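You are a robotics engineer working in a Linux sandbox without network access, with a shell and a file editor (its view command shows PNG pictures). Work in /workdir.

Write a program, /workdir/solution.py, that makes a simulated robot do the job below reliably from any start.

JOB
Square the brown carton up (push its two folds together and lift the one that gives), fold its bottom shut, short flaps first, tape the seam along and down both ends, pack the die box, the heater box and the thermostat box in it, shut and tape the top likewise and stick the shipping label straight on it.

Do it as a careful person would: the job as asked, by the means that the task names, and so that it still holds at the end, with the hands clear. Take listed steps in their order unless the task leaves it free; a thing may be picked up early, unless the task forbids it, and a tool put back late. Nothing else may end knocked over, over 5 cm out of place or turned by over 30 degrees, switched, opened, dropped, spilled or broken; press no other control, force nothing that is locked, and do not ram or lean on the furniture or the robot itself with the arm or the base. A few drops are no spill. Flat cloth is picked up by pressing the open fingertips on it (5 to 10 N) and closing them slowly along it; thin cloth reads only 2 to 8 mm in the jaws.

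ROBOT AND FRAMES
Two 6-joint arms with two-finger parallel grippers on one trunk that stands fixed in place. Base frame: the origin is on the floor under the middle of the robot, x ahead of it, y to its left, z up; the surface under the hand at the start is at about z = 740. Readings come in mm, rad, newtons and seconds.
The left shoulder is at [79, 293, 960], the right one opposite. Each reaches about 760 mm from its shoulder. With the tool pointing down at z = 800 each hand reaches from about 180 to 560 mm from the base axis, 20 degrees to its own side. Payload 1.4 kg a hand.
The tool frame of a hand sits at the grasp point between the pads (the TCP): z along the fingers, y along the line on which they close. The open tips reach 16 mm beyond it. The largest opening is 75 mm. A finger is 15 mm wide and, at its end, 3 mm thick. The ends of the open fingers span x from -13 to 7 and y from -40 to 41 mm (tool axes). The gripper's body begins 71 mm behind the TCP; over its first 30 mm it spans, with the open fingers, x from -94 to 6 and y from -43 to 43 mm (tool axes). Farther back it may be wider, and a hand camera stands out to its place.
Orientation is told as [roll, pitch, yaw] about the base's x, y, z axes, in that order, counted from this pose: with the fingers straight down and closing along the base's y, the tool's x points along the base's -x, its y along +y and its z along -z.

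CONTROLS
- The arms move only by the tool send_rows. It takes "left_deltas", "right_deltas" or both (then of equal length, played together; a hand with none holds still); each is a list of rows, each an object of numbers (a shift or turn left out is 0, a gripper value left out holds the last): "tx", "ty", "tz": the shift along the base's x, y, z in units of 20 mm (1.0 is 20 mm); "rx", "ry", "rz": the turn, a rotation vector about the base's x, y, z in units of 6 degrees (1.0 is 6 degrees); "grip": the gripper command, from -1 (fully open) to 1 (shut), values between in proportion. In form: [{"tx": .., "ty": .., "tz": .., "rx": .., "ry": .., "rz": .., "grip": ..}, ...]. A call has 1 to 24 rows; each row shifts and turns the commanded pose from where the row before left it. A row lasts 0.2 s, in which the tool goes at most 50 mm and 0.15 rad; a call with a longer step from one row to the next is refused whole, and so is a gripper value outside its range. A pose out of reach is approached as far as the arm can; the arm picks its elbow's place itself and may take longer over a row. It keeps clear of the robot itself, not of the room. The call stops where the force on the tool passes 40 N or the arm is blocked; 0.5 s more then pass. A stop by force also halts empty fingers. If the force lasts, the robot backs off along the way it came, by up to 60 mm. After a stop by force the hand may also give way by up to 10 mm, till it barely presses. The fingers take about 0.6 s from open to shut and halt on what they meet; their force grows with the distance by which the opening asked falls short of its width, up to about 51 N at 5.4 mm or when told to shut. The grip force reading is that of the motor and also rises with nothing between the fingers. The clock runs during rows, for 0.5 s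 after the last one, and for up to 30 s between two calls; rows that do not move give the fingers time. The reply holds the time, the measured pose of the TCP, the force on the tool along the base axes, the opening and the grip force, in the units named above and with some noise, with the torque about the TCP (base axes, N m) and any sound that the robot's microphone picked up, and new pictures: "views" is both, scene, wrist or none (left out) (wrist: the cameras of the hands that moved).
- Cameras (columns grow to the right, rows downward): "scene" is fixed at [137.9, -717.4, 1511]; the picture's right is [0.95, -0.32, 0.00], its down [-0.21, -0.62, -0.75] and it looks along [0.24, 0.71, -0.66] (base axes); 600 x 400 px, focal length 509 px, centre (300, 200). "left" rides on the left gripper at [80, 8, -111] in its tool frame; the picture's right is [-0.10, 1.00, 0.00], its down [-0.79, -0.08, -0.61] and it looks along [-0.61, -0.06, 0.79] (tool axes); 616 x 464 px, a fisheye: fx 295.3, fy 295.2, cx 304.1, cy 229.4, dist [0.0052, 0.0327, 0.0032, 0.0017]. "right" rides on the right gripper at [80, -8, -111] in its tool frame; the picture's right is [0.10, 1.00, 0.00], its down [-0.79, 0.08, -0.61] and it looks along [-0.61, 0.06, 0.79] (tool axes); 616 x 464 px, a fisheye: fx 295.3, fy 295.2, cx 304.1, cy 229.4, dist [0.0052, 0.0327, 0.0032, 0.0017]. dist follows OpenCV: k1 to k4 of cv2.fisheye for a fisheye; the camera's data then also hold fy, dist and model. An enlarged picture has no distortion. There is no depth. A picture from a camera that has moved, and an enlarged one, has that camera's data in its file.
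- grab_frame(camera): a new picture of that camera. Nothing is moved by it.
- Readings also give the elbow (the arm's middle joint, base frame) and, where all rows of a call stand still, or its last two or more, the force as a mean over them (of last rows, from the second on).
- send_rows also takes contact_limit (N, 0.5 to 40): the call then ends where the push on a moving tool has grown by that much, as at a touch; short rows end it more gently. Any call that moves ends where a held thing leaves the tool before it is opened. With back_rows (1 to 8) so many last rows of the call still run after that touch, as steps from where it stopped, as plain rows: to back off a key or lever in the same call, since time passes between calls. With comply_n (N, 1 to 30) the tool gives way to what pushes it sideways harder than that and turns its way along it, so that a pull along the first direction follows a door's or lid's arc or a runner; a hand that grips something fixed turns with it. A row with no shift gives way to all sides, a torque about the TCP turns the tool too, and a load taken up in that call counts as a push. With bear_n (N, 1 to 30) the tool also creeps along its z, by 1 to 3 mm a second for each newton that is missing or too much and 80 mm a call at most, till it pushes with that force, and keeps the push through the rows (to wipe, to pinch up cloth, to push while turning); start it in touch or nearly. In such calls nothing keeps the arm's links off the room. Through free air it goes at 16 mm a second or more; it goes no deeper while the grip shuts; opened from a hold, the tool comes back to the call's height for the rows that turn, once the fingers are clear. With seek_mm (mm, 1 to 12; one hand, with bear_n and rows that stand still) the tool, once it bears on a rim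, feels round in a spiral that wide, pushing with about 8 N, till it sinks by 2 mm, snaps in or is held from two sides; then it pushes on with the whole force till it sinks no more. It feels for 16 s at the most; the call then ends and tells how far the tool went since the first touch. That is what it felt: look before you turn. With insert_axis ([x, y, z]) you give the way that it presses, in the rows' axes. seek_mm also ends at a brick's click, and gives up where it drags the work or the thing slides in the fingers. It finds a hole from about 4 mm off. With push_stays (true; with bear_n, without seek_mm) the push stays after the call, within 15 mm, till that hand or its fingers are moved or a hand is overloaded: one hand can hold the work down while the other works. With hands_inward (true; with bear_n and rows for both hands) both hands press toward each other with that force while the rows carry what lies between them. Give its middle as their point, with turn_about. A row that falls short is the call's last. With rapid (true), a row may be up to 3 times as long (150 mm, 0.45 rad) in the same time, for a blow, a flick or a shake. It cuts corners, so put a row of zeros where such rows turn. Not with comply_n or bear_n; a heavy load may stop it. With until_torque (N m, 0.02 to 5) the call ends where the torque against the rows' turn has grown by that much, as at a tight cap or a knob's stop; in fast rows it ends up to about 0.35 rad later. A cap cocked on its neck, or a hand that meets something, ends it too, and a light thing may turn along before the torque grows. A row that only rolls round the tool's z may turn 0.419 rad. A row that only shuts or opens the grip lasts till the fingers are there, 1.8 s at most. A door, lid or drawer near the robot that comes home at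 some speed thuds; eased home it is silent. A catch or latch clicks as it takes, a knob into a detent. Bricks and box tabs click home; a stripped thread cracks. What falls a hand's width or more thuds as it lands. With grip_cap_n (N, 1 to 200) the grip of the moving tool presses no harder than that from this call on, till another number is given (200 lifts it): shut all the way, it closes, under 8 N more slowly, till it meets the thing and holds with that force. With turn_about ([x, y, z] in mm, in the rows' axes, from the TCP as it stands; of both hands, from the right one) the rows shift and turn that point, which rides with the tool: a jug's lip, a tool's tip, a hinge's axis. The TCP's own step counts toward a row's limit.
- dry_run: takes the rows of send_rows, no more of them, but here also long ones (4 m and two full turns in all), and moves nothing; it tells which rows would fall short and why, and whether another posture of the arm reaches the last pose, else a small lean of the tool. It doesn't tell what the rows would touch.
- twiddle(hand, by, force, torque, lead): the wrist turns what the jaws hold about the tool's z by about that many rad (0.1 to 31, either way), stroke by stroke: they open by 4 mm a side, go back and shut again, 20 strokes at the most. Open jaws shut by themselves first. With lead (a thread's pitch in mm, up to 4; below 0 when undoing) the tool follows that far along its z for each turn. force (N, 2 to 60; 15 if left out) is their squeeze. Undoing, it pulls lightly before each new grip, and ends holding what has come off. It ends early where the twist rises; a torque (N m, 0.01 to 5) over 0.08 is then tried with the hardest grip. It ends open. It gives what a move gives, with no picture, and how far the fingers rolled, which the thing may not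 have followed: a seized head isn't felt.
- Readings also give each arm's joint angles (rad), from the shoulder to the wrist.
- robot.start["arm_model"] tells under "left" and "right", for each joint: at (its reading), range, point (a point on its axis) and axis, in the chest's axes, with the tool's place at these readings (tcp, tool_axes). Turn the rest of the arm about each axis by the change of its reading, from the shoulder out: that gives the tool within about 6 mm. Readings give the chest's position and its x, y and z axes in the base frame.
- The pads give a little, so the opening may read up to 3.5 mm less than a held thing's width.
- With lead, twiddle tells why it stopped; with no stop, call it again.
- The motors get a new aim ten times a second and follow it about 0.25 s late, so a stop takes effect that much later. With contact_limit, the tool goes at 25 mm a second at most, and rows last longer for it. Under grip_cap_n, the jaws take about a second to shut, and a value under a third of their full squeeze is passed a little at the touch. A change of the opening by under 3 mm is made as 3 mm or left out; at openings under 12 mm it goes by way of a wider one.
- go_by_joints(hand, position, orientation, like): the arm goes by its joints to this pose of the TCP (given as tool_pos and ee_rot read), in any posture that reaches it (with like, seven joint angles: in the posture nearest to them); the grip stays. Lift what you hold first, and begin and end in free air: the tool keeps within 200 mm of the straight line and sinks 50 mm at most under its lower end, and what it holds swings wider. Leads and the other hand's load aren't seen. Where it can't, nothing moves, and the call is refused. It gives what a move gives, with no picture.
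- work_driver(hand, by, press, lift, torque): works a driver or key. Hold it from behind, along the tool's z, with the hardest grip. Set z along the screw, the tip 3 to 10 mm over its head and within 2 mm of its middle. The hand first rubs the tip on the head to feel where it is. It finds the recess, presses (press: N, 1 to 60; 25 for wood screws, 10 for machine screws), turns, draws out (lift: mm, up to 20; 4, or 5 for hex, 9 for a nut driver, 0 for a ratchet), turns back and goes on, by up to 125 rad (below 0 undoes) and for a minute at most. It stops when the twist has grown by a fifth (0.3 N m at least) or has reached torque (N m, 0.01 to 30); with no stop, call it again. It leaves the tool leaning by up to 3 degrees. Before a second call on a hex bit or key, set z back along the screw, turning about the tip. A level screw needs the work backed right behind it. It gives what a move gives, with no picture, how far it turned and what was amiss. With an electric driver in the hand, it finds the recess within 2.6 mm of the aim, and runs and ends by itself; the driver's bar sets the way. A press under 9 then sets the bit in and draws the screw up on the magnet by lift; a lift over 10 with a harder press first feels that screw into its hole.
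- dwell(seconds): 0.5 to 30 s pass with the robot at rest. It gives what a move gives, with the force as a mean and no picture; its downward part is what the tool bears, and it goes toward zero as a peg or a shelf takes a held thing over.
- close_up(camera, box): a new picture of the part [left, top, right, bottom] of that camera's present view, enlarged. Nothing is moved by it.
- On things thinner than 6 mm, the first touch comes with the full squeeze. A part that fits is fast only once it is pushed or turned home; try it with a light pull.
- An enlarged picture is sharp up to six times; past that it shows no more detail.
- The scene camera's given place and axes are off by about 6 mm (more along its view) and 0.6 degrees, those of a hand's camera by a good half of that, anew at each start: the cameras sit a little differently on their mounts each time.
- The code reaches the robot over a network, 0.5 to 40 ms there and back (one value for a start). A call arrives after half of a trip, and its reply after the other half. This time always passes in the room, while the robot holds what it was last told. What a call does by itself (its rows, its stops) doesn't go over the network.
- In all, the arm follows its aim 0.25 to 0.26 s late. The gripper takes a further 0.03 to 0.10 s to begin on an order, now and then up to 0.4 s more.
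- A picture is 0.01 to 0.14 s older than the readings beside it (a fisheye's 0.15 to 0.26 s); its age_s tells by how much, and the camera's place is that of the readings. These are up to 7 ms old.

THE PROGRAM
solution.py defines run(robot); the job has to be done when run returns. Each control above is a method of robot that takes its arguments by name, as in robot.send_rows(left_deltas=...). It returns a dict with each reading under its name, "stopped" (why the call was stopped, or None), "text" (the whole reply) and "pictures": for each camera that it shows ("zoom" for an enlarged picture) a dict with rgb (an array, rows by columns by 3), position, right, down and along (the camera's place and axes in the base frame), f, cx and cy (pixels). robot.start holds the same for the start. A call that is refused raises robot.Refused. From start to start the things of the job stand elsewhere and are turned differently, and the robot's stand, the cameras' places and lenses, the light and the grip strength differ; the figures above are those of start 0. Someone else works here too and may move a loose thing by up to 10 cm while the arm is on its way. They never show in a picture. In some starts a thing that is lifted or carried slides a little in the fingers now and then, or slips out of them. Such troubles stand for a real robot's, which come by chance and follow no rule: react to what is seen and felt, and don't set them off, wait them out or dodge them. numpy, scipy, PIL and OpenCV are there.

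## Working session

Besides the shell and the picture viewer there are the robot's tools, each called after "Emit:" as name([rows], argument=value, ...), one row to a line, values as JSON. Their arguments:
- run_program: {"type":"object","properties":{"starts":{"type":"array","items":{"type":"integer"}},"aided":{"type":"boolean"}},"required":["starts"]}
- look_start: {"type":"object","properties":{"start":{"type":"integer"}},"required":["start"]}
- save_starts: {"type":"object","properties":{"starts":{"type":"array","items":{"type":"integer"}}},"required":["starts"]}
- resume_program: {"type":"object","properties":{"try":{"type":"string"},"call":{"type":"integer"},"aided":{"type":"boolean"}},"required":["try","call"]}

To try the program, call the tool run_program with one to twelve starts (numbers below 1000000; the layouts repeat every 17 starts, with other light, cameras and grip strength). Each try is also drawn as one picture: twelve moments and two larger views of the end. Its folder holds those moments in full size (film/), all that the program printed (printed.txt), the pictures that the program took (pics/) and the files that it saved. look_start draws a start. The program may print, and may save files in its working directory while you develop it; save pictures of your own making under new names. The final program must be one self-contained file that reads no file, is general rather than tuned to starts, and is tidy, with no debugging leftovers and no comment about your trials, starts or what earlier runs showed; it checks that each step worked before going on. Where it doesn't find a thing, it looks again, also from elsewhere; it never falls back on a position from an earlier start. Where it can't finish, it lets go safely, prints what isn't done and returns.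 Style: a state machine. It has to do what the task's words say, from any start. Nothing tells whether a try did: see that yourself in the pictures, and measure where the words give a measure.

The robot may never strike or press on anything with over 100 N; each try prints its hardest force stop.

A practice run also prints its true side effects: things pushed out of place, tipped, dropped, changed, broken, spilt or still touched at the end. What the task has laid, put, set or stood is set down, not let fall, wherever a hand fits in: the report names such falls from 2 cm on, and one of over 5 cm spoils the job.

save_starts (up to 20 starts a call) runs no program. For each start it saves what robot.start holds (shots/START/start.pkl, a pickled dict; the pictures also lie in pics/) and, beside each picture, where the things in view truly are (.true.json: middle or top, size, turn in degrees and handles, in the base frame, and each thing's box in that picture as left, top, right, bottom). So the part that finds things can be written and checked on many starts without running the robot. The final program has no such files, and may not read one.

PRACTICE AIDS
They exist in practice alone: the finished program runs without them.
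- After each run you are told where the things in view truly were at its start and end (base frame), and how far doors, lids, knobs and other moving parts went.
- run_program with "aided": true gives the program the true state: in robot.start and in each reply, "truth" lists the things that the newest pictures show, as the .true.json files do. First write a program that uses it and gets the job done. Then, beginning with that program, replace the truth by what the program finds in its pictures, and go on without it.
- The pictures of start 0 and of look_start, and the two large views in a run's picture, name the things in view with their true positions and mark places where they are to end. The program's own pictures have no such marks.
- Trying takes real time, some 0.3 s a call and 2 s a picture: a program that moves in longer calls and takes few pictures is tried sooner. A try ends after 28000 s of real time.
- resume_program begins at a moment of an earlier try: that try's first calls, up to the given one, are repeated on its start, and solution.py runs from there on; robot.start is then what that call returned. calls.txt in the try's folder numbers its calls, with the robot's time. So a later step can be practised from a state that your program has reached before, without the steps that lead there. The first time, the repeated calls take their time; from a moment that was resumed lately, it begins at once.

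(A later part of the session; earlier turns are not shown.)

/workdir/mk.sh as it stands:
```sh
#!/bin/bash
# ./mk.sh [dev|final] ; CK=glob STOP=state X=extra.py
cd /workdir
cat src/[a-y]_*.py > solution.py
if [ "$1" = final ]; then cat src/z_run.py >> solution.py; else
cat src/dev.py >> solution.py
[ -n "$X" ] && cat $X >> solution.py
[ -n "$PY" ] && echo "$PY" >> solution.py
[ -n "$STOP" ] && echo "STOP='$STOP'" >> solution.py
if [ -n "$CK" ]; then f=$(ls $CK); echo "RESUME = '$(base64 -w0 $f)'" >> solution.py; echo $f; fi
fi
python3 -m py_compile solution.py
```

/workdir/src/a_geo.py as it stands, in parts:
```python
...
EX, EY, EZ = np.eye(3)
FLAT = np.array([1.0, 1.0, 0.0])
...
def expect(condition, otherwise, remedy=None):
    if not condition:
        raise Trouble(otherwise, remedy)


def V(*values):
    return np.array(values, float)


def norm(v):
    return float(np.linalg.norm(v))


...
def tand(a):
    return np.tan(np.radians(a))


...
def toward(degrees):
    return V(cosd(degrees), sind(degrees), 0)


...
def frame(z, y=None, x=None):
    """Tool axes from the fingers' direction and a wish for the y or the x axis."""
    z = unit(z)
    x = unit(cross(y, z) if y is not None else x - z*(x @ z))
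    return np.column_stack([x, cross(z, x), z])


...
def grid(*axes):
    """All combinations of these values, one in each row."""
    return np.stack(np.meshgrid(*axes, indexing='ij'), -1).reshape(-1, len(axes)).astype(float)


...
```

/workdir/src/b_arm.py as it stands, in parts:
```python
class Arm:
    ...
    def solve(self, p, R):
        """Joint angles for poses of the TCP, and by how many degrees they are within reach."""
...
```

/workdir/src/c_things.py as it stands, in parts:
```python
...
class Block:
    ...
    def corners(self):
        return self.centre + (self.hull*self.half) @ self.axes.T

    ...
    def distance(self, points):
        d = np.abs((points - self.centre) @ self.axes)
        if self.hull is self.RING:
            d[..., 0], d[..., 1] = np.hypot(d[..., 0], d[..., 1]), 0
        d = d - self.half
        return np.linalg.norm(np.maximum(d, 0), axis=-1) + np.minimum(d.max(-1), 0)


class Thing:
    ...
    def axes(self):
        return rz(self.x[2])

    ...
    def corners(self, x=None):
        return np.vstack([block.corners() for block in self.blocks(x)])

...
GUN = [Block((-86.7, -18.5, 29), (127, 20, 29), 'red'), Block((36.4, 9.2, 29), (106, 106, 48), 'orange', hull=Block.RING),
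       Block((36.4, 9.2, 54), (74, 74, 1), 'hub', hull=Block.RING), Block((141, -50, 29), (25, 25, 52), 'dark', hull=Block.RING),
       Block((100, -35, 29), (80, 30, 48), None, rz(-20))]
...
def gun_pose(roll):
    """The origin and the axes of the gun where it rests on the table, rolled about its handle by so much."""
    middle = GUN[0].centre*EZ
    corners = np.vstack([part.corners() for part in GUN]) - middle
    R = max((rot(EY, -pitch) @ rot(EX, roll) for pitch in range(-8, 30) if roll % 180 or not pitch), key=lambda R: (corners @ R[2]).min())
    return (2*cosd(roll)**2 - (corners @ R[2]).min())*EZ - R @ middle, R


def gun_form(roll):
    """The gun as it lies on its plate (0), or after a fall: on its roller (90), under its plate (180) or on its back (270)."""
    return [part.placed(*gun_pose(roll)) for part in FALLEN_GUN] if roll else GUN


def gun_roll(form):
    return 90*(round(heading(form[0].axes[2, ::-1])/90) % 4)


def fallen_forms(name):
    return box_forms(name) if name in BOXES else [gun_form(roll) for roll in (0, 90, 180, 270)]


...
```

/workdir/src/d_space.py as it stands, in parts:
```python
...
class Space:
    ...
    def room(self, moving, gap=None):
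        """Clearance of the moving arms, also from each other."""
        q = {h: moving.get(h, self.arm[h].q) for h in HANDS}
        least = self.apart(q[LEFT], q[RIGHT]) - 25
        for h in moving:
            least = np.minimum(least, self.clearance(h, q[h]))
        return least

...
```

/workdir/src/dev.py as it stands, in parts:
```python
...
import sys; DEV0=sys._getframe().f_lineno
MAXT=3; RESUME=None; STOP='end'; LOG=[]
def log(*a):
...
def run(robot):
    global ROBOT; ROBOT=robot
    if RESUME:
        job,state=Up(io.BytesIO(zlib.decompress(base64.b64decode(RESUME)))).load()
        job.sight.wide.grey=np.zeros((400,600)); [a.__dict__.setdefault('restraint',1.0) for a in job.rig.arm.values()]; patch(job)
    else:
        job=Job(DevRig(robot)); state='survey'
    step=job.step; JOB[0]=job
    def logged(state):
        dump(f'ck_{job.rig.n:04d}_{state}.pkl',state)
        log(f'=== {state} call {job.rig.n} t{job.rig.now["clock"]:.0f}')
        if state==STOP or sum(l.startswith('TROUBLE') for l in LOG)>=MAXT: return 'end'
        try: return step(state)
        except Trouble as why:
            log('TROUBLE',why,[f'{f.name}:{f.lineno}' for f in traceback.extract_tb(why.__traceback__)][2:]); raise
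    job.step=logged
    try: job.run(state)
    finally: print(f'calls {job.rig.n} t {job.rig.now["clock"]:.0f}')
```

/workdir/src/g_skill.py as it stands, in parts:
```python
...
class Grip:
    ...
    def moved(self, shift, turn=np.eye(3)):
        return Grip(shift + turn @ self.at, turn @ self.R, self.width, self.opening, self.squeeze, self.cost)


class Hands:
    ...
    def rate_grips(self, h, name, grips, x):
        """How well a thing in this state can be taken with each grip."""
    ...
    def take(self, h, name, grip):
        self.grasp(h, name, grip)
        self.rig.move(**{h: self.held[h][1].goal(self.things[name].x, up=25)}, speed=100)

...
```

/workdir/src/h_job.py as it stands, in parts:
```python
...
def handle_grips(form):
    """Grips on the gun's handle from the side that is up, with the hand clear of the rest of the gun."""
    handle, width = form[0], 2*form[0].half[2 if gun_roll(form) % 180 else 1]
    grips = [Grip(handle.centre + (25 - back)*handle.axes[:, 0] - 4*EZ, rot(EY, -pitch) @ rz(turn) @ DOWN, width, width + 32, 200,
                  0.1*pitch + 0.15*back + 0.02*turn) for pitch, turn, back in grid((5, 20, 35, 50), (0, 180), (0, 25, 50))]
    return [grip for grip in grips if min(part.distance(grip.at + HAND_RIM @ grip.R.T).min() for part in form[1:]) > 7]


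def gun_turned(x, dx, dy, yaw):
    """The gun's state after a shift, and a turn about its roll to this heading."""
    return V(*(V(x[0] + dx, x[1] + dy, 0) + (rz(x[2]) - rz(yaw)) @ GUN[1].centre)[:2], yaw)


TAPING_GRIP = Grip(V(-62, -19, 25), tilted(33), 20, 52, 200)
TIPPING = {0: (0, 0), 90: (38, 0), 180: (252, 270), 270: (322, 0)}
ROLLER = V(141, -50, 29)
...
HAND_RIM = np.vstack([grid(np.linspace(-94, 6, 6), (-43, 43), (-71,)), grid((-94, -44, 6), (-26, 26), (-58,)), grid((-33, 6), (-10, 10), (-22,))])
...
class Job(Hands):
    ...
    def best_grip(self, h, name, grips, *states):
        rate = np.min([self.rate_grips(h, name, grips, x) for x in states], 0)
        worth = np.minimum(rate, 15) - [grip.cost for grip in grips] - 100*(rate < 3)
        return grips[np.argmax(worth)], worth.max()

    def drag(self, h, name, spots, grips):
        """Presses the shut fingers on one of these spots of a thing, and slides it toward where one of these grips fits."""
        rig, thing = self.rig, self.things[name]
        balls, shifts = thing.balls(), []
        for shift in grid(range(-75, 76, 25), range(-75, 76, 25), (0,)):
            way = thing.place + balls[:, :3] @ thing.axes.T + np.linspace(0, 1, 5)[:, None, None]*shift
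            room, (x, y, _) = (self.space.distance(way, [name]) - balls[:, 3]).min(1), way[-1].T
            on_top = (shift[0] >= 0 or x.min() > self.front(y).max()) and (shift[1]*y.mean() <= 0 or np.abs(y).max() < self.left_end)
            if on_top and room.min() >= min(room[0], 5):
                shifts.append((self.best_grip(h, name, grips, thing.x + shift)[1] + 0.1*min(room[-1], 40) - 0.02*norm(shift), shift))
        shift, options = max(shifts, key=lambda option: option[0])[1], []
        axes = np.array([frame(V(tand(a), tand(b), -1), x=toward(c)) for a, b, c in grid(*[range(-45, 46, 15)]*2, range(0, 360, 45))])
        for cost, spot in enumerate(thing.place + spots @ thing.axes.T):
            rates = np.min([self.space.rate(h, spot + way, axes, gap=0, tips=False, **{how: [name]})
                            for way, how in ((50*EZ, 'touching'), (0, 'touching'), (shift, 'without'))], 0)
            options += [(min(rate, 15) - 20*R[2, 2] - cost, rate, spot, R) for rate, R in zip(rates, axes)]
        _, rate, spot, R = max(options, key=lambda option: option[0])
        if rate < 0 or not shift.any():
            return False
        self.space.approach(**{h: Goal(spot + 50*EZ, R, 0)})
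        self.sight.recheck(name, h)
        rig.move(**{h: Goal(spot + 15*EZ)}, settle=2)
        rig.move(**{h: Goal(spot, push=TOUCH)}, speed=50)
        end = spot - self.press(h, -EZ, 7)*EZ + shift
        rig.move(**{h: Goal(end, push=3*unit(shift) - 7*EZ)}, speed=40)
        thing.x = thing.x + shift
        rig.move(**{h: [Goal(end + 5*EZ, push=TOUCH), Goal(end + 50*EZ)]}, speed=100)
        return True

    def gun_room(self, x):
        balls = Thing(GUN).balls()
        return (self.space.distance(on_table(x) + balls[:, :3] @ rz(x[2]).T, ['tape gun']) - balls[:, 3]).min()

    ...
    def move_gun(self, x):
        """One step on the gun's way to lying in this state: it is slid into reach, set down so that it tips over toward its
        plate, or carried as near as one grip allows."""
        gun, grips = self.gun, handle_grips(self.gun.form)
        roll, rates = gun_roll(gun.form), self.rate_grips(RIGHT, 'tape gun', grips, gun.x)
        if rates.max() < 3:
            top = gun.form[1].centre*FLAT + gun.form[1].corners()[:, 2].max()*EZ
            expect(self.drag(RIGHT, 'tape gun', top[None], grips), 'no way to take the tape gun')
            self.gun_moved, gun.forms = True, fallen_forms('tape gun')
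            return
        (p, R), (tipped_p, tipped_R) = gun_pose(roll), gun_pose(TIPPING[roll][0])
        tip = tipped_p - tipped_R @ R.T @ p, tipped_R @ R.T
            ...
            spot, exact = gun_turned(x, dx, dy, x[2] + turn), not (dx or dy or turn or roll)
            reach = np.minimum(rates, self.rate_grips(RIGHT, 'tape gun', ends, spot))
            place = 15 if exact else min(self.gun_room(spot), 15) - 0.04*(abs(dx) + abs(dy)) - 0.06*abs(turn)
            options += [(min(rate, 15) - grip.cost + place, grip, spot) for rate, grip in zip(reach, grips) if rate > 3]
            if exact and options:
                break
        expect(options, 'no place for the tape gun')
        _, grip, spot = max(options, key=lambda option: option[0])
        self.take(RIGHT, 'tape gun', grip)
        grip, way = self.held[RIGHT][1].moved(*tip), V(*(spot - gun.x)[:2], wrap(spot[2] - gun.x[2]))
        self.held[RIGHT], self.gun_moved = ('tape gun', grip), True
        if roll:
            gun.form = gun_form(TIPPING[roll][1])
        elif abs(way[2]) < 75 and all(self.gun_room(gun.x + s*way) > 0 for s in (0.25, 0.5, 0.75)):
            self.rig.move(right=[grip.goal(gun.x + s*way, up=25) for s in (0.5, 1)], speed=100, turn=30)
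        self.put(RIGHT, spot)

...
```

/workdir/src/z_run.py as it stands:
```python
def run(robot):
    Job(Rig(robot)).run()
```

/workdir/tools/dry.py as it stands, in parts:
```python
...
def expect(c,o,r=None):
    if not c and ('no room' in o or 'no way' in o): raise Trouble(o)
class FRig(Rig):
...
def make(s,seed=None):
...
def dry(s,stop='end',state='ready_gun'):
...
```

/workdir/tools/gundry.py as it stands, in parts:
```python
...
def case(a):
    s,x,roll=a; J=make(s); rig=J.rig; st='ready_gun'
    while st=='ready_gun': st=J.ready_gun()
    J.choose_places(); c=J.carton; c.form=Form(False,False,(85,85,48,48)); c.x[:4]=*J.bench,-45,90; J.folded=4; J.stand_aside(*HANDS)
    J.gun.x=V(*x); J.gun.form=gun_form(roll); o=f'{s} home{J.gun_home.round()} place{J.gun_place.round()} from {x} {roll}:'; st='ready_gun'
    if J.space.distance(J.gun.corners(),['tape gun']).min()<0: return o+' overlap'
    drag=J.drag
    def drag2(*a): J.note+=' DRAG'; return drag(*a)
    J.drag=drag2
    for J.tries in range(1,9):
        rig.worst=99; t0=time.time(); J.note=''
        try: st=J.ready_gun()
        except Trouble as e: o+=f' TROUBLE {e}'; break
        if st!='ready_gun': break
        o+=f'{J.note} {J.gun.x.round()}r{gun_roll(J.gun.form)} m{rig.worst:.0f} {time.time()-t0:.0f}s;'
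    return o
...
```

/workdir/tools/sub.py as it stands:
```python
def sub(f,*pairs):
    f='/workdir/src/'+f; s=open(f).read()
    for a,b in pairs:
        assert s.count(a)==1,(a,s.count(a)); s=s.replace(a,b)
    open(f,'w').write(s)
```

```bash
cd /workdir && sed -i "s/rig=J.rig; st='ready_gun'/rig=J.rig; rig.worst=rig.near=99; st='ready_gun'/" tools/gundry.py && time python3 tools/gundry.py 0 9
```

```text
4 home[ 432 -400  32] place[ 439 -475  45] from (453, -518, 98) 270: DRAG [ 403 -468  98]r270 m28 1s; [ 452 -406 -95]r0 m9 3s; DRAG [ 502 -406 -95]r0 m15 1s; [ 439 -475  45]r0 m31 0s;
8 home[ 438 -494  15] place[ 451 -508  45] from (583, -468, 99) 270: DRAG [ 508 -393  99]r270 m18 0s; DRAG [ 458 -393  99]r270 m42 0s; [ 464 -438 -95]r0 m11 3s; [ 451 -508  45]r0 m28 1s;
13 home[ 457 -468  15] place[ 467 -515  39] from (657, -450, 105) 0: TROUBLE no way to take the tape gun
1 home[ 527 -514  7] place[ 480 -530  39] from (661, -374, 96) 0: overlap
12 home[ 414 -416  10] place[ 429 -503  45] from (551, -536, 152) 180: DRAG [ 476 -461 152]r180 m37 1s; DRAG [ 476 -386 152]r180 m31 1s; DRAG [ 476 -336 152]r180 m27 1s; TROUBLE no way to take the tape gun
14 home[ 393 -441  15] place[ 403 -523  39] from (460, -569, 2) 270: [ 429 -489 -21]r0 m9 2s; [ 403 -523  39]r0 m34 0s;
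2 home[ 392 -423  6] place[ 408 -512  45] from (653, -428, 131) 270: TROUBLE no way to take the tape gunmultiprocessing.pool.RemoteTraceback: 
"""
Traceback (most recent call last):
  File "/workdir/tools/gundry.py", line 13, in case
    try: st=J.ready_gun()
            ~~~~~~~~~~~^^
  File "<string>", line 218, in ready_gun
  File "<string>", line 208, in bring_gun
  File "<string>", line 189, in move_gun
ValueError: max() iterable argument is empty
"""

The above exception was the direct cause of the following exception:

Traceback (most recent call last):
  File "/workdir/tools/gundry.py", line 22, in <module>
    for o in Pool(2).imap(case,C): print(o.replace('. ',' ').replace('.]',']').replace('  ',' '))
             ~~~~~~~~~~~~^^^^^^^^
ValueError: max() iterable argument is empty

real	0m31.580s
user	1m1.689s
sys	0m0.476s
```

```bash
cd /workdir && cat > /tmp/r.py <<'EOF'
exec(open('/workdir/tools/dry.py').read().split("if __name__=='__main__':")[0])
J=make(4); arm=J.rig.arm[RIGHT]; print(arm.base)
for z in (765,800):
  for sl in (-15,0,15,30,45,60):
    o=[]
    for c in (0,90,180,270):
        R=frame(V(tand(sl),0,-1),x=toward(c) if c%180 or sl<89 else EZ)
        rs=np.arange(300,760,5); at=np.column_stack([arm.base[0]+rs,rs*0+arm.base[1],rs*0+z])
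        q,m=arm.solve(at,np.array([R]*len(rs))); o.append((int(rs[m>3].max()) if (m>3).any() else 0,int(rs[m>10].max()) if (m>10).any() else 0))
    print(z,sl,o)
for roll in (0,90,180,270):
    f=gun_form(roll); print(roll,f[0].centre,f[0].axes[:,0],[(round(g.cost,1)) for g in handle_grips(f)])
EOF
python3 /tmp/r.py; sed -n 1,94p src/b_arm.py
```

```text
[  60.  -300.   959.9]
765 -15 [(0, 0), (460, 445), (420, 410), (460, 445)]
765 0 [(0, 0), (525, 520), (480, 475), (525, 520)]
765 15 [(0, 0), (585, 580), (545, 540), (585, 580)]
765 30 [(0, 0), (645, 640), (610, 600), (645, 640)]
765 45 [(0, 0), (695, 690), (665, 660), (695, 690)]
765 60 [(0, 0), (730, 720), (710, 705), (730, 720)]
800 -15 [(0, 0), (450, 430), (410, 395), (450, 430)]
800 0 [(0, 0), (520, 515), (475, 470), (520, 515)]
800 15 [(0, 0), (585, 575), (540, 535), (585, 575)]
800 30 [(0, 0), (645, 640), (605, 600), (645, 640)]
800 45 [(0, 0), (695, 690), (665, 660), (695, 690)]
800 60 [(0, 0), (730, 725), (715, 710), (730, 725)]
0 [-86.7 -18.5  29. ] [1. 0. 0.] [np.float64(0.5), np.float64(4.2), np.float64(8.0), np.float64(4.1), np.float64(7.8), np.float64(11.6), np.float64(2.0), np.float64(5.8), np.float64(9.5), np.float64(5.6), np.float64(9.4), np.float64(13.1), np.float64(3.5), np.float64(7.2), np.float64(11.0), np.float64(7.1), np.float64(10.8), np.float64(14.6), np.float64(5.0), np.float64(8.8), np.float64(12.5), np.float64(8.6), np.float64(12.4), np.float64(16.1)]
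90 [-83.8   0.   17.7] [1.  0.  0.1] [np.float64(4.1), np.float64(7.8), np.float64(11.6), np.float64(5.8), np.float64(9.5), np.float64(5.6), np.float64(9.4), np.float64(13.1), np.float64(3.5), np.float64(7.2), np.float64(11.0), np.float64(7.1), np.float64(10.8), np.float64(14.6), np.float64(5.0), np.float64(8.8), np.float64(12.5), np.float64(8.6), np.float64(12.4), np.float64(16.1)]
180 [-86.7  18.5  28. ] [1. 0. 0.] [np.float64(4.2), np.float64(8.0), np.float64(4.1), np.float64(7.8), np.float64(11.6), np.float64(5.8), np.float64(9.5), np.float64(5.6), np.float64(9.4), np.float64(13.1), np.float64(3.5), np.float64(7.2), np.float64(11.0), np.float64(7.1), np.float64(10.8), np.float64(14.6), np.float64(5.0), np.float64(8.8), np.float64(12.5), np.float64(8.6), np.float64(12.4), np.float64(16.1)]
270 [-87.3   0.   33.1] [0.9 0.  0.4] [np.float64(4.1), np.float64(7.8), np.float64(11.6), np.float64(2.0), np.float64(5.8), np.float64(9.5), np.float64(5.6), np.float64(9.4), np.float64(13.1), np.float64(3.5), np.float64(7.2), np.float64(11.0), np.float64(7.1), np.float64(10.8), np.float64(14.6), np.float64(5.0), np.float64(8.8), np.float64(12.5), np.float64(8.6), np.float64(12.4), np.float64(16.1)]
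class Arm:
    """Kinematics of one arm, and what it takes to make its soft joints arrive.

    Joint angles are those of the motors; the true arm differs from them by offset, and is shifted as a whole."""
    UPPER, FORE, CRANK, WRIST, HAND = 264.0, math.hypot(245, 60), math.atan2(60, 245), 74.0, V(44, 0, 166.35)
    STIFFNESS = V(80, 80, 80, 10, 10, 10)
    FRICTION = V(6, 21, 19, 21, 17, 17)*1e-3
    TIPS, FINGERS, PALM, HAND_BALLS, LINKS = 8, 26, 36, 41, 16

    def __init__(self, hand, start):
        self.side = 1 if hand == LEFT else -1
        self.base = V(*start['chest position']) + V(60, 300*self.side, 0)
        self.low, self.high = np.delete(start['arm_model'][hand]['range'], 2, axis=0).T
        self.offset, self.shift = np.zeros(6), np.zeros(3)
        self.load, self.held, self.gap, self.restraint = None, np.zeros((0, 4)), 75.0, 1.0
        self.sag, self.drag = np.zeros(6), self.FRICTION.copy()
        self.doubt = np.array([np.diag([10e-3, 0.3*f])**2 for f in self.FRICTION])

    def rest(self, q):
        """Takes this posture as both wanted and commanded."""
        self.q = self.believed = self.seen = self.command = q
        self.lean, self.effort, self.trim = np.zeros((3, 6))

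    def plane(self, azimuth):
        c, s = np.cos(azimuth)[..., None], np.sin(azimuth)[..., None]
        return c*EX + s*EY, c*EY - s*EX

    def chain(self, q):
        """Shoulder, elbow, knuckle, wrist and TCP, the tool's axes and the six joint axes."""
        q = (q + self.offset)[..., None]
        out, left = self.plane(-self.side*q[..., 0, 0])

        def link(angle):
            return np.sin(angle)*out + np.cos(angle)*EZ
        pitch = q[..., 1:4, :].sum(-2)
        shoulder = self.base + self.shift + 20*out
        elbow = shoulder + self.UPPER*link(q[..., 1, :])
        knuckle = elbow + self.FORE*link(q[..., 1, :] + q[..., 2, :] - self.CRANK)
        wrist = knuckle + self.WRIST*link(pitch)
        back = link(pitch + math.pi/2)
        z = np.sin(q[..., 4, :])*link(pitch) - self.side*np.cos(q[..., 4, :])*left
        x = np.cos(q[..., 5, :])*back - self.side*np.sin(q[..., 5, :])*cross(z, back)
        tcp = wrist + self.HAND[0]*x + self.HAND[2]*z
        axes = [-self.side*EZ + 0*z, left, left, left, -self.side*back, -self.side*z]
        return np.stack([shoulder, elbow, knuckle, wrist, tcp], -2), np.stack([x, cross(z, x), z], -1), np.stack(axes, -2)

    def pose(self, q):
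        points, R, _ = self.chain(q)
        return points[..., 4, :], R

    def solve(self, p, R):
        """Joint angles for poses of the TCP, and by how many degrees they are within reach."""
        x, z = R[..., 0], R[..., 2]
        wrist = p - R @ self.HAND - self.base - self.shift
        azimuth = np.arctan2(wrist[..., 1], wrist[..., 0])
        out, left = self.plane(azimuth)
        pitch = (np.arctan2(dot(z, out), z[..., 2]) + 1) % (2*math.pi) - 1
        back = np.cos(pitch)[..., None]*out - np.sin(pitch)[..., None]*EZ
        a, b = dot(wrist, out) - 20 - self.WRIST*np.sin(pitch), wrist[..., 2] - self.WRIST*np.cos(pitch)
        bend = np.arccos(np.clip((a*a + b*b - self.UPPER**2 - self.FORE**2)/(2*self.UPPER*self.FORE), -1, 1))
        lift = np.arctan2(a, b) - np.arctan2(self.FORE*np.sin(bend), self.UPPER + self.FORE*np.cos(bend))
        q = np.stack([-self.side*azimuth, lift, bend + self.CRANK, pitch - lift - bend - self.CRANK,
                      np.arccos(np.clip(-self.side*dot(z, left), -1, 1)),
                      -self.side*np.arctan2(dot(cross(back, x), z), dot(back, x))], -1) - self.offset
        return q, self.margin(q) - np.maximum(0, np.hypot(a, b) - self.UPPER - self.FORE)

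    def margin(self, q):
        """Degrees to the joints' ends, to the stretched elbow and to the wrist over the shoulder."""
        lift, bend, pitch = q[..., 1], q[..., 2] - self.CRANK, q[..., 1:4].sum(-1)
        reach = 20 + self.UPPER*np.sin(lift) + self.FORE*np.sin(lift + bend) + self.WRIST*np.sin(pitch)
        ends = np.degrees(np.minimum(q - self.low, self.high - q).min(-1))
        return np.minimum(np.minimum(ends, np.degrees(bend) - 15), (reach - 90)/3)

    def levers(self, q, point):
        """How a point of the tool moves with each joint."""
        points, R, axes = self.chain(q)
        return cross(axes, points[4] + R @ point - np.vstack([self.base, points[[0, 1, 2, 3, 3]]]))

    def windup(self, q, force, point):
        """How far the joints must be wound up to bear the load and exert this force at a point of the tool.

        It is kept short of the lag at which the robot takes the arm to be blocked."""
        torque = self.levers(q, point) @ force
        if self.load is not None:
            torque = torque + self.load[0]*self.levers(q, self.load[1])[:, 2]
        wound = torque/1000/self.STIFFNESS + self.trim
        return wound/max(1, norm(wound @ self.levers(q, TCP))/(6.8*norm(force) if norm(force) > 7 else 48/self.restraint))

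    def aim(self, q, effort):
        """The posture to command so that the joints come to q."""
        self.lean = np.clip(self.lean + (q - self.believed)/0.004, -1, 1)
        self.q = self.believed = q
        self.effort = effort
        self.command = np.clip(q + self.sag + self.lean*self.drag + effort, self.low + 0.01, self.high - 0.01)
```

```bash
cd /workdir && cat > /tmp/e2.py <<'EOF'
exec(open('tools/sub.py').read())
sub('h_job.py',
("""                  0.1*pitch + 0.15*back + 0.02*turn) for pitch, turn, back in grid((5, 20, 35, 50), (0, 180), (0, 25, 50))]
    return [grip for grip in grips if min(part.distance(grip.at + HAND_RIM @ grip.R.T).min() for part in form[1:]) > 7]""",
"""                  0.1*abs(pitch - 5) + 0.15*back + 0.02*turn) for pitch, turn, back in grid(range(-40, 51, 15), (0, 180), (0, 25, 50))]
    hand = np.vstack([HAND_RIM, grid((20, 60, 105), (0,), (-100,))])
    return [grip for grip in grips if min(part.distance(grip.at + hand @ grip.R.T).min() for part in form[1:]) > 7]"""))
EOF
python3 /tmp/e2.py; sed -i "s/if not c and ('no room' in o or 'no way' in o)/if not c and ('no room' in o or 'no way' in o or 'no place' in o)/" tools/dry.py
cat > /tmp/r.py <<'EOF'
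exec(open('/workdir/tools/gundry.py').read().split("if __name__=='__main__':\n    r=")[0])
for roll in (0,90,180,270):
    f=gun_form(roll); print(roll,' '.join(f"{np.degrees(np.arcsin(g.R[0,2])):.0f}{'+' if g.R[0,0]>0 else '-'}{g.at[0]:.0f}" for g in handle_grips(f)))
J=make(13); print({n:t.x[:3].round() for n,t in J.space.things.items()})
EOF
python3 /tmp/r.py; python3 tools/gundry.py 0 13
```

```text
0 -25+-62 -25+-87 -25+-112 -10--62 -10--87 -10--112 -10+-62 -10+-87 -10+-112 5--62 5--87 5--112 5+-62 5+-87 5+-112 20--62 20--87 20--112 20+-62 20+-87 20+-112 35--62 35--87 35--112 35+-62 35+-87 35+-112 50--62 50--87 50--112 50+-62 50+-87 50+-112
90 5+-59 5+-84 5+-109 20--84 20--109 20+-59 20+-84 20+-109 35--59 35--84 35--109 35+-59 35+-84 35+-109 50--59 50--84 50--109 50+-59 50+-84 50+-109
180 -25+-62 -25+-87 -25+-112 -10--62 -10--87 -10--112 -10+-62 -10+-87 -10+-112 5--87 5--112 5+-62 5+-87 5+-112 20--87 20--112 20+-62 20+-87 20+-112 35--62 35--87 35--112 35+-62 35+-87 35+-112 50--62 50--87 50--112 50+-62 50+-87 50+-112
270 -10+-64 5+-64 5+-87 5+-110 20--64 20--87 20--110 20+-64 20+-87 20+-110 35--64 35--87 35--110 35+-64 35+-87 35+-110 50--64 50--87 50--110 50+-64 50+-87 50+-110
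{'carton': array([ 427., -175.,  -75.]), 'label feeder': array([ 693.,  125., -100.]), 'thermostat box': array([521.,  88., -83.]), 'die box': array([ 382.,   92., -169.]), 'heater box': array([477., 218., 117.]), 'tape gun': array([ 457., -468.,   15.]), 'leaflet': array([ 702., -170.,  -90.])}
4 home[ 432 -400  32] place[ 439 -475  45] from (453, -518, 98) 270: [ 496 -443 165]r0 m24 2s; [ 439 -475  45]r0 m7 0s;
8 home[ 438 -494  15] place[ 451 -508  45] from (583, -468, 99) 270: DRAG [ 508 -443  99]r270 m18 1s; [ 506 -463 185]r0 m18 3s; [ 451 -508  45]r0 m10 0s;
13 home[ 457 -468  15] place[ 467 -515  39] from (657, -450, 105) 0: TROUBLE no way to take the tape gun
1 home[ 527 -514  7] place[ 480 -530  39] from (661, -374, 96) 0: overlap
12 home[ 414 -416  10] place[ 429 -503  45] from (551, -536, 152) 180: DRAG [ 526 -511 152]r180 m37 1s; [ 446 -471 165]r270 m18 3s; [ 486 -471 165]r0 m29 3s; [ 429 -503  45]r0 m8 0s;
14 home[ 393 -441  15] place[ 403 -523  39] from (460, -569, 2) 270: [ 429 -489 -21]r0 m9 2s; [ 403 -523  39]r0 m34 0s;
2 home[ 392 -423  6] place[ 408 -512  45] from (653, -428, 131) 270: TROUBLE no way to take the tape gun
10 home[ 476 -448  2] place[ 490 -503  39] from (660, -376, 0) 180: TROUBLE no place for the tape gun
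6 home[ 498 -405  15] place[ 511 -489  45] from (390, -397, 31) 270: [ 496 -444 -35]r0 m35 2s; [ 511 -489  45]r0 m19 0s;
1 home[ 527 -514  7] place[ 480 -530  39] from (542, -505, 76) 270: DRAG [ 492 -455  76]r270 m27 1s; [ 469 -483 -41]r0 m9 3s; [ 480 -530  39]r0 m22 0s;
6 home[ 498 -405  15] place[ 511 -489  45] from (417, -412, 116) 0: [ 511 -489  45]r0 m20 0s;
4 home[ 432 -400  32] place[ 439 -475  45] from (495, -330, 176) 270: [ 496 -443 165]r0 m22 4s; [ 439 -475  45]r0 m7 0s;
6 home[ 498 -405  15] place[ 511 -489  45] from (575, -407, 70) 270: DRAG [ 550 -382  70]r270 m27 1s; [ 493 -457 -15]r0 m10 4s; [ 511 -489  45]r0 m19 0s;
14 home[ 393 -441  15] place[ 403 -523  39] from (596, -448, 55) 0: DRAG [ 521 -448  55]r0 m19 0s; [ 403 -523  39]r0 m19 0s;
7 home[ 410 -442  15] place[ 420 -524  39] from (646, -346, 64) 180: DRAG [ 621 -346  64]r180 m36 1s; TROUBLE no place for the tape gun
11 home[ 364 -466  10] place[ 379 -518  45] from (476, -431, 60) 180: [ 427 -502 205]r270 m17 4s; [ 433 -499 145]r0 m28 4s; [ 379 -518  45]r0 m27 0s;
12 home[ 414 -416  10] place[ 429 -503  45] from (647, -523, 112) 90: DRAG [ 572 -448 112]r90 m29 1s; DRAG [ 497 -398 112]r90 m30 1s; TROUBLE no way to take the tape gun
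0 home[ 414 -441  30] place[ 418 -515  39] from (629, -383, 43) 0: overlap
```

```bash
cd /workdir && cat > /tmp/e2.py <<'EOF'
exec(open('tools/sub.py').read())
s=open('src/h_job.py').read()
def cut(a,b):
    i=s.index(a); j=s.index(b,i); return s[i:j]
sub('h_job.py',
(cut("        gun, grips = self.gun, handle_grips(self.gun.form)","        self.take(RIGHT, 'tape gun', grip)"),
'''        gun, grips, roll = self.gun, handle_grips(self.gun.form), gun_roll(self.gun.form)
        (p, R), (tipped_p, tipped_R) = gun_pose(roll), gun_pose(TIPPING[roll][0])
        tip = tipped_p - tipped_R @ R.T @ p, tipped_R @ R.T
        rates, ends, usable, options = self.rate_grips(RIGHT, 'tape gun', grips, gun.x), [grip.moved(*tip) for grip in grips], set(), []
        for dx, dy, turn in grid((0, -40, 40), (0, 40, -40), sorted(range(-160, 181, 20), key=abs)):
            spot, exact = gun_turned(x, dx, dy, x[2] + turn), not (dx or dy or turn or roll)
            place = 15 if exact else min(self.gun_room(spot), 15) - 0.04*(abs(dx) + abs(dy)) - 0.06*abs(turn)
            for grip, here, there in zip(grips, rates, self.rate_grips(RIGHT, 'tape gun', ends, spot)):
                usable |= {grip} if there > 5 else set()
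                options += [(min(here, there, 15) - grip.cost + place, grip, spot)]*int(min(here, there) > 3)
            if exact and options:
                break
        if not options:
            top = gun.form[1].centre*FLAT + gun.form[1].corners()[:, 2].max()*EZ
            expect(usable and self.drag(RIGHT, 'tape gun', top[None], list(usable)), 'no way to take the tape gun')
            self.gun_moved, gun.forms = True, fallen_forms('tape gun')
            return
        _, grip, spot = max(options, key=lambda option: option[0])
'''))
EOF
python3 /tmp/e2.py
cat > /tmp/r.py <<'EOF'
exec(open('/workdir/tools/gundry.py').read().split("if __name__=='__main__':\n    r=")[0])
def tr(fr,ev,arg):
    if fr.f_code.co_name=='drag':
        def loc(fr,ev,arg):
            if ev=='return' and arg is False:
                L=fr.f_locals; print('   shift',L['shift'],'rate',L['rate'],'spot',L['spot'],[(round(w),*map(int,s[:2])) for w,s in sorted(L['shifts'],key=lambda o:-o[0])[:5]],len(L['shifts']))
            return loc
        return loc
sys.settrace(tr)
for c in [(13,(657,-450,105),0),(2,(653,-428,131),270),(12,(497,-398,112),90),(10,(660,-376,0),180),(7,(646,-346,64),180)]: print(case(c))
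EOF
python3 /tmp/r.py
```

```text
   shift [0. 0. 0.] rate 33.97367936248424 spot [ 638.7 -417.2  793. ] [(-206, 0, 0), (-230, 25, 0), (-253, 50, 0), (-270, 75, 75), (-271, 75, 50)] 7
13 home[ 457. -468.   15.] place[ 467. -515.   39.] from (657, -450, 105) 0: TROUBLE no way to take the tape gun
   shift [0. 0. 0.] rate 33.52699233335032 spot [ 628.6 -399.9  846.4] [(-249, 0, 0)] 1
2 home[ 392. -423.    6.] place[ 408. -512.   45.] from (653, -428, 131) 270: TROUBLE no way to take the tape gun
12 home[ 414. -416.   10.] place[ 429. -503.   45.] from (497, -398, 112) 90: TROUBLE no way to take the tape gun
   shift [ 0. 50.  0.] rate -2.0716804541590133 spot [ 696.4 -385.2  792. ] [(-128, 0, 50), (-128, 0, 25), (-128, 0, 75), (-130, 0, 0)] 4
10 home[ 476. -448.    2.] place[ 490. -503.   39.] from (660, -376, 0) 180: TROUBLE no way to take the tape gun
7 home[ 410. -442.   15.] place[ 420. -524.   39.] from (646, -346, 64) 180: DRAG [ 621. -346.   64.]r180 m36 3s; DRAG [ 546. -321.   64.]r180 m32 3s; [ 449. -477.  -41.]r270 m13 3s; [ 445. -489.  -21.]r0 m8 5s; [ 420. -524.   39.]r0 m32 0s;
```

```bash
cd /workdir && cat > /tmp/r.py <<'EOF'
exec(open('/workdir/tools/gundry.py').read().split("if __name__=='__main__':\n    r=")[0])
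J=make(4)
for roll,rels in ((90,(38,30,20)),(270,(322,330,340)),(180,(252,260))):
  for rel in rels:
    (p,R),(p1,R1)=gun_pose(roll),gun_pose(rel); G=handle_grips(gun_form(roll)); o=[]
    for up in (0,6,12,18):
        ends=[g.moved(p1-R1@R.T@p+up*EZ,R1@R.T) for g in G]
        r=np.max([J.rate_grips(RIGHT,'tape gun',ends,gun_turned(V(439,-475,45),0,0,y)) for y in range(0,360,20)],0); o.append((round(r.max()),int((r>5).sum())))
    print(roll,rel,(p1+R1@GUN[0].centre).round(),R1[2,0].round(2),(p1+R1@GUN[1].centre).round(),o)
EOF
python3 /tmp/r.py
```

```text
90 38 [-85. -15.  25.] 0.1 [36.  7. 55.] [(-5, 0), (1, 0), (7, 2), (13, 13)]
90 30 [-86. -16.  26.] 0.09 [36.  8. 51.] [(-6, 0), (0, 0), (6, 1), (12, 13)]
90 20 [-86. -17.  25.] 0.07 [36.  9. 43.] [(-8, 0), (-2, 0), (4, 0), (10, 6)]
270 322 [-86. -15.  36.] 0.28 [37.  7. 54.] [(10, 6), (14, 9), (20, 13), (26, 14)]
270 330 [-86. -16.  34.] 0.24 [36.  8. 50.] [(5, 0), (10, 6), (16, 10), (22, 13)]
270 340 [-86. -17.  32.] 0.17 [36.  9. 44.] [(0, 0), (6, 2), (12, 4), (18, 8)]
180 252 [-87.   6.  38.] 0.36 [37. -3. 58.] [(17, 4), (19, 6), (24, 8), (30, 11)]
180 260 [-87.   3.  35.] 0.37 [37. -2. 56.] [(5, 1), (9, 2), (12, 3), (16, 7)]
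```

```bash
cd /workdir && cat > /tmp/e2.py <<'EOF'
exec(open('tools/sub.py').read())
sub('h_job.py',
("TIPPING = {0: (0, 0), 90: (38, 0), 180: (252, 270), 270: (322, 0)}","TIPPING = {0: (0, 0, 0), 90: (38, 15, 0), 180: (252, 3, 270), 270: (322, 4, 0)}"),
("""        (p, R), (tipped_p, tipped_R) = gun_pose(roll), gun_pose(TIPPING[roll][0])
        tip = tipped_p - tipped_R @ R.T @ p, tipped_R @ R.T
""","""        release, lift, after = TIPPING[roll]
        (p, R), (tipped_p, tipped_R) = gun_pose(roll), gun_pose(release)
        tip = tipped_p + lift*EZ - tipped_R @ R.T @ p, tipped_R @ R.T
"""),
("gun.form = gun_form(TIPPING[roll][1])","gun.form = gun_form(after)"),
("""            if on_top and room.min() >= min(room[0], 5):
                shifts.append((self.best_grip(h, name, grips, thing.x + shift)[1] + 0.1*min(room[-1], 40) - 0.02*norm(shift), shift))
""","""            if on_top:
                cost = 0.02*norm(shift) - 0.1*min(room[-1], 40) + 4*max(0, min(room[0], 5) - room.min())
                shifts.append((self.best_grip(h, name, grips, thing.x + shift)[1] - cost, shift))
"""))
EOF
python3 /tmp/e2.py; python3 tools/gundry.py 0 13 | cut -d' ' -f1,7- | cut -c1-230; cat > /tmp/p_gun.py <<'EOF'
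def patch(job):
    job.gun=job.things['tape gun']
    if not hasattr(job,'gun_place'): job.gun_place=job.gun.x.copy()
EOF
ls runs/098_start21/ck* runs/098_start25/ck* runs/098_start30/ck* runs/095_start18/ck* runs/083_start12/ck* | grep -E "tape|gun" | tr '\n' ' '
```

```text
4 place[ 439 -475  45] from (453, -518, 98) 270: [ 496 -443 165]r0 m24 3s; [ 439 -475  45]r0 m7 0s;
8 place[ 451 -508  45] from (583, -468, 99) 270: DRAG [ 508 -443  99]r270 m18 4s; [ 506 -463 185]r0 m18 4s; [ 451 -508  45]r0 m10 1s;
13 place[ 467 -515  39] from (657, -450, 105) 0: DRAG [ 582 -375 105]r0 m37 5s; DRAG [ 532 -375 105]r0 m38 4s; [ 467 -515  39]r0 m6 0s;
1 place[ 480 -530  39] from (661, -374, 96) 0: overlap
12 place[ 429 -503  45] from (551, -536, 152) 180: DRAG [ 526 -511 152]r180 m37 4s; [ 446 -471 165]r270 m18 5s; [ 486 -471 165]r0 m29 3s; [ 429 -503  45]r0 m8 0s;
14 place[ 403 -523  39] from (460, -569, 2) 270: [ 411 -458 -81]r0 m11 3s; [ 403 -523  39]r0 m34 0s;
2 place[ 408 -512  45] from (653, -428, 131) 270: DRAG [ 578 -353 131]r270 m36 3s; DRAG [ 503 -353 131]r270 m36 4s; [ 465 -481 165]r0 m24 3s; [ 408 -512  45]r0 m22 0s;
10 place[ 490 -503  39] from (660, -376, 0) 180: [ 515 -468 -21]r270 m7 4s; [ 475 -468 -21]r0 m13 5s; [ 490 -503  39]r0 m24 0s;
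6 place[ 511 -489  45] from (390, -397, 31) 270: [ 496 -444 -35]r0 m35 4s; [ 511 -489  45]r0 m19 0s;
1 place[ 480 -530  39] from (542, -505, 76) 270: DRAG [ 492 -455  76]r270 m27 5s; [ 469 -483 -41]r0 m9 4s; [ 480 -530  39]r0 m22 0s;
6 place[ 511 -489  45] from (417, -412, 116) 0: [ 511 -489  45]r0 m20 0s;
4 place[ 439 -475  45] from (495, -330, 176) 270: [ 496 -443 165]r0 m22 2s; [ 439 -475  45]r0 m7 0s;
6 place[ 511 -489  45] from (575, -407, 70) 270: DRAG [ 550 -382  70]r270 m27 2s; [ 496 -444 -35]r0 m16 2s; [ 511 -489  45]r0 m19 0s;
14 place[ 403 -523  39] from (596, -448, 55) 0: DRAG [ 521 -448  55]r0 m19 5s; [ 403 -523  39]r0 m19 0s;
7 place[ 420 -524  39] from (646, -346, 64) 180: DRAG [ 571 -346  64]r180 m36 5s; [ 449 -477 -41]r270 m10 5s; [ 428 -459 -81]r0 m14 3s; [ 420 -524  39]r0 m32 1s;
11 place[ 379 -518  45] from (476, -431, 60) 180: [ 427 -502 205]r270 m17 3s; [ 433 -499 145]r0 m27 3s; [ 379 -518  45]r0 m27 0s;
12 place[ 429 -503  45] from (647, -523, 112) 90: DRAG [ 572 -448 112]r90 m29 4s; DRAG [ 497 -398 112]r90 m30 4s; DRAG [ 472 -398 112]r90 m19 4s; [ 429 -503  45]r0 m11 2s;
0 place[ 418 -515  39] from (629, -383, 43) 0: overlap
runs/083_start12/ck_0014_ready_gun.pkl runs/083_start12/ck_0194_tape_end.pkl runs/083_start12/ck_0206_tape_end.pkl runs/083_start12/ck_0246_tape_end.pkl runs/083_start12/ck_0271_tape_end.pkl runs/083_start12/ck_0296_tape_end.pkl runs/095_start18/ck_0014_ready_gun.pkl runs/095_start18/ck_0022_ready_gun.pkl runs/095_start18/ck_0205_tape_end.pkl runs/095_start18/ck_0249_tape_end.pkl runs/095_start18/ck_0261_tape_end.pkl runs/095_start18/ck_0264_tape_end.pkl runs/095_start18/ck_0267_tape_end.pkl runs/095_start18/ck_0270_tape_end.pkl runs/098_start21/ck_0014_ready_gun.pkl runs/098_start21/ck_0222_tape_end.pkl runs/098_start21/ck_0284_tape_end.pkl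 runs/098_start21/ck_0286_tape_end.pkl runs/098_start21/ck_0326_tape_end.pkl runs/098_start21/ck_0353_tape_end.pkl runs/098_start21/ck_0380_tape_end.pkl runs/098_start21/ck_0407_tape_end.pkl runs/098_start25/ck_0014_ready_gun.pkl runs/098_start25/ck_0187_tape_end.pkl runs/098_start25/ck_0244_tape_end.pkl runs/098_start25/ck_0300_tape_end.pkl runs/098_start25/ck_0359_tape_end.pkl runs/098_start25/ck_0414_tape_end.pkl runs/098_start25/ck_0469_tape_end.pkl runs/098_start25/ck_0471_tape_end.pkl runs/098_start25/ck_0501_return_gun.pkl runs/098_start30/ck_0014_ready_gun.pkl runs/098_start30/ck_0022_ready_gun.pkl runs/098_start30/ck_0220_tape_end.pkl runs/098_start30/ck_0266_tape_end.pkl runs/098_start30/ck_0324_tape_end.pkl runs/098_start30/ck_0326_tape_end.pkl runs/098_start30/ck_0331_tape_end.pkl runs/098_start30/ck_0346_tape_end.pkl runs/098_start30/ck_0349_tape_end.pkl 
```

```bash
cd /workdir && python3 - <<'EOF'
s=open('src/dev.py').read()
s=s.replace("MAXT=3; RESUME=None;","MAXT=3; STATE=None; RESUME=None;").replace("; patch(job)\n","; patch(job); state=STATE or state\n")
open('src/dev.py','w').write(s)
EOF
CK='runs/098_start25/ck_0471_tape_end.pkl' STOP=check_tape X=/tmp/p_gun.py PY="MAXT=5; STATE='ready_gun'" ./mk.sh; cat tools/l.sh
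```

```text
runs/098_start25/ck_0471_tape_end.pkl
#!/bin/bash
# l.sh RUN FROM TO [width]: compact log between two call numbers
awk -v a=$2 -v b=$3 '/^\[[0-9]+\]/{n=substr($1,2)+0} n>=a && n<=b' $( [ -d runs/$1 ] && echo runs/$1/log.txt || echo runs/$1*/log.txt ) | sed -E -e 's/<[a-z_]+:[0-9]+//g' -e 's/ +/ /g' -e 's/\[ /[/g' -e 's/([0-9])\.[0-9]+/\1/g' -e 's/\. / /g' -e 's/\.\]/]/g' -e 's/-0([] ])/0\1/g' | cut -c1-${4:-190} | uniq
```

Emit:
resume_program(try="098_start25", call=471, aided=true)

```text
start 25: the program ran to its end; ended at 915 s after 70 calls; force stops 0; side effects: sc gun is still touched; picture: runs/099_start25/film.png
truly, at the start (base frame, mm): brown carton middle [412.0, -149.0, 742.0], turned -93.0 degrees; die box middle [450.0, 51.0, 760.0], turned 145.0 degrees; brown carton inside top [367.0, -146.0, 813.0], turned -93.0 degrees; heater box middle [411.0, 180.0, 758.0], turned 82.0 degrees; thermostat box middle [645.0, 18.0, 759.0], turned 116.0 degrees; shipping label middle [587.0, 185.0, 815.0], turned -90.0 degrees; brown carton left bottom flap middle [331.0, -114.0, 748.0], turned to 0.0 degrees (shut 90.0, open 0.0); brown carton front bottom flap middle [326.0, -144.0, 742.0], turned to 0.0 degrees (shut 90.0, open 0.0); brown carton left wall middle [413.0, -119.0, 748.0], turned to 2.0 degrees (shut 90.0, open 0.0); brown carton back bottom flap middle [317.0, -284.0, 751.0], turned to 0.0 degrees (shut 90.0, open 0.0); brown carton back wall middle [404.0, -289.0, 751.0], turned to 178.0 degrees (shut 90.0, open 0.0); brown carton left top flap middle [496.0, -124.0, 748.0], turned to 0.0 degrees (shut 90.0, open 0.0); brown carton front top flap middle [498.0, -154.0, 742.0], turned to 0.0 degrees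 (shut 90.0, open 0.0); brown carton back top flap middle [490.0, -294.0, 751.0], turned to 0.0 degrees (shut 90.0, open 0.0); label feeder middle [613.0, 185.0, 777.0], turned -90.0 degrees
truly, at the end (base frame, mm): brown carton middle [369.0, -157.0, 861.0], turned -50.0 degrees; die box middle [378.0, 299.0, 760.0], turned -164.0 degrees; brown carton inside top [424.0, -110.0, 906.0], turned -50.0 degrees; heater box middle [411.0, 180.0, 758.0], turned 82.0 degrees; thermostat box middle [645.0, 18.0, 759.0], turned 116.0 degrees; shipping label middle [587.0, 185.0, 815.0], turned -90.0 degrees; red tape gun middle [515.0, -450.0, 768.0], turned 80.0 degrees; brown carton left bottom flap middle [381.0, -58.0, 911.0], turned to 86.2 degrees (shut 90.0, open 0.0); brown carton right top flap middle [489.0, -187.0, 779.0], turned to -0.0 degrees (shut 90.0, open 0.0); brown carton front bottom flap middle [391.0, -138.0, 934.0], turned to 53.1 degrees (shut 90.0, open 0.0); brown carton left wall middle [357.0, -32.0, 861.0], turned to 91.0 degrees (shut 90.0, open 0.0); brown carton back bottom flap middle [468.0, -69.0, 946.0], turned to 19.3 degrees (shut 90.0, open 0.0); brown carton right wall middle [489.0, -187.0, 861.0], turned to 91.0 degrees (shut 90.0, open 0.0); brown carton right bottom flap middle [466.0, -160.0, 910.0], turned to 87.8 degrees (shut 90.0, open 0.0); brown carton front top flap middle [370.0, -156.0, 775.0], turned to 1.5 degrees (shut 90.0, open 0.0); brown carton back wall middle [477.0, -62.0, 861.0], turned to 89.0 degrees (shut 90.0, open 0.0)
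truly, parts that move: brown carton left bottom flap turns from 90 (shut) to 0 (open) degrees: 0 at the start, 0 to 141.9 on the way, 86.2 at the end; brown carton front bottom flap turns from 90 (shut) to 0 (open) degrees: 0 at the start, 0 to 90.3 on the way, 53.1 at the end; brown carton left wall turns from 90 (shut) to 0 (open) degrees: 2 at the start, 2 to 135 on the way, 91 at the end; brown carton back bottom flap turns from 90 (shut) to 0 (open) degrees: 0 at the start, -0.2 to 60.2 on the way, 19.3 at the end; brown carton back wall turns from 90 (shut) to 0 (open) degrees: 178 at the start, 45 to 178 on the way, 89 at the end; brown carton left top flap turns from 90 (shut) to 0 (open) degrees: 0 at the start, 0 to 0 on the way, 0 at the end; brown carton front top flap turns from 90 (shut) to 0 (open) degrees: 0 at the start, -2.6 to 3 on the way, 1.5 at the end; brown carton back top flap turns from 90 (shut) to 0 (open) degrees: 0 at the start, -0.4 to 14 on the way, -0.3 at the end
ready gun: the hand doesn't get down to the tape gun
ready gun: the hand doesn't get down to the tape gun
ready gun: the hand doesn't get down to the tape gun
ready gun: the hand doesn't get down to the tape gun
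ready gun: the hand doesn't get down to the tape gun
Not done: tape the bottom, pack the boxes, shut the top, tape the top, stick the label on straight, put the tape gun back
calls 541 t 915
```

```bash
cd /workdir && tools/l.sh 099 471 505 170
```

```text
[472] t803 let_go:1552 | r [585 -456 990] e[0 1 2] r1 F[0 0 -1] g52
[473] t805 back_off:1583 | l [300 -2 1065] e[1 0 -13] r1 F[1 0 -2] g70 | r [525 -472 1078] e[4 0 12 ] r4 F[0 0 -3] g52
 REALIGN {'right'}
[475] pic#1 scene C[369,-157,861]y-50t90 fb=53 kb=19 lb=86 lw=91 rb=88
[476] pic#2 scene C[369,-157,861]y-50t90 fb=53 kb=19 lb=86 lw=91 rb=88
[477] t811 peek:1171<ready_gun: | r [520 -493 931] e[4 -1 9] r2 F[-1 0 1] g52
[478] pic#3 right C[369,-157,861]y-50t90 fb=53 kb=19 lb=86 lw=91 rb=88
 LOCATE tape gun x=[581 -468 100] err=[-10 -7 1]
[479] t818 drag:1730<ready | r [571 -431 897] e[-3 0 0] r1 F[-5 2 -1] g0
[480] pic#4 right C[369,-157,861]y-50t90 fb=53 kb=19 lb=86 lw=91 rb=88
 RECHECK tape gun x=[586 -460 96] err=[-4 1 -3] m0 s0 n53
[481] t820 drag:1732<ready | r [576 -431 861] e[1 1 0] r0 F[0 0 1] g0
[482] t821 drag:1733<ready | r [578 -432 848] e[3 0 1] r1 F[-1 -1 4] g0
[483] t822 press:1292<bring_gun | r [577 -432 846] e[2 0 0] r1 F[-1 0 11] g0
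[484] t823 press:1295<bring_gun | r [577 -432 846] e[2 0 0] r1 F[-2 0 10] g0
[485] t826 drag:1735<ready | r [461 -392 819] e[-38 14 -26] r9 F[3 -2 0] g0
[486] t828 drag:1737<ready | r [500 -406 896] e[0 0 0] r1 F[0 0 -2] g0
=== ready_gun call 486 t828
[487] pic#5 scene C[369,-157,861]y-50t90 fb=53 kb=19 lb=86 lw=91 rb=88
[488] t832 make_way:758<ready_g | r [497 -632 1157] e[-1 -1 5] r1 F[0 0 -2] g0
[489] pic#6 scene C[369,-157,861]y-50t90 fb=53 kb=19 lb=86 lw=91 rb=88
 LOCATE tape gun x=[506 -446 78] err=?
[491] t842 grasp:1494<bring_gun | r [473 -492 813] e[-4 1 -3] r1 F[-1 1 0] g0
[492] t843 grasp:1494<bring_gun | r [478 -493 815] e[1 0 -2] r0 F[0 0 0] g52
[493] pic#7 right C[369,-157,861]y-50t90 fb=53 kb=19 lb=86 lw=91 rb=88
 RECHECK tape gun x=[501 -447 78] err=[-1 -6 0] m0 s0 n35
[495] t846 grasp:1496<bring_gun | r [478 -501 801] e[6 -2 7] r2 F[1 0 6] g52
[496] t846 grasp:1496<bring_gun | r [478 -501 800] e[6 -2 6] r1 F[1 0 7] g52
[497] t847 grasp:1496<bring_gun | r [478 -501 800] e[6 -2 6] r2 F[2 0 9] g52
[498] t849 grasp:1497<bring_gun | r [485 -509 793] e[13 -4 28] r4 F[-3 2 17] g52
[499] t850 grasp:1500<bring_gun | r [484 -509 792] e[13 -4 27] r4 F[-4 5 23] g52
TROUBLE the hand doesn't get down to the tape gun ['ready_gun:1806', 'bring_gun:1796', 'move_gun:1778', 'take:1515', 'grasp:1501', 'expect:30']
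=== ready_gun call 499 t850
[500] t852 back_off:1583 | l [269 28 1126] e[-1 2 -3 ] r0 F[0 1 -2] g70 | r [476 -491 860] e[-11 3 -14] r3 F[0 0 -1] g52
[501] pic#8 scene C[369,-157,861]y-50t90 fb=53 kb=19 lb=86 lw=91 rb=88
[502] pic#9 scene C[369,-157,861]y-50t90 fb=53 kb=19 lb=86 lw=91 rb=88
 LOCATE tape gun x=[504 -447 77] err=[-1 -3 -1]
[503] t860 grasp:1494<bring_gun | r [473 -491 817] e[-1 2 0] r1 F[1 0 1] g52
[504] pic#10 right C[369,-157,861]y-50t90 fb=53 kb=19 lb=86 lw=91 rb=88
 RECHECK tape gun x=[503 -449 78] err=[0 -6 0] m0 s0 n34
```

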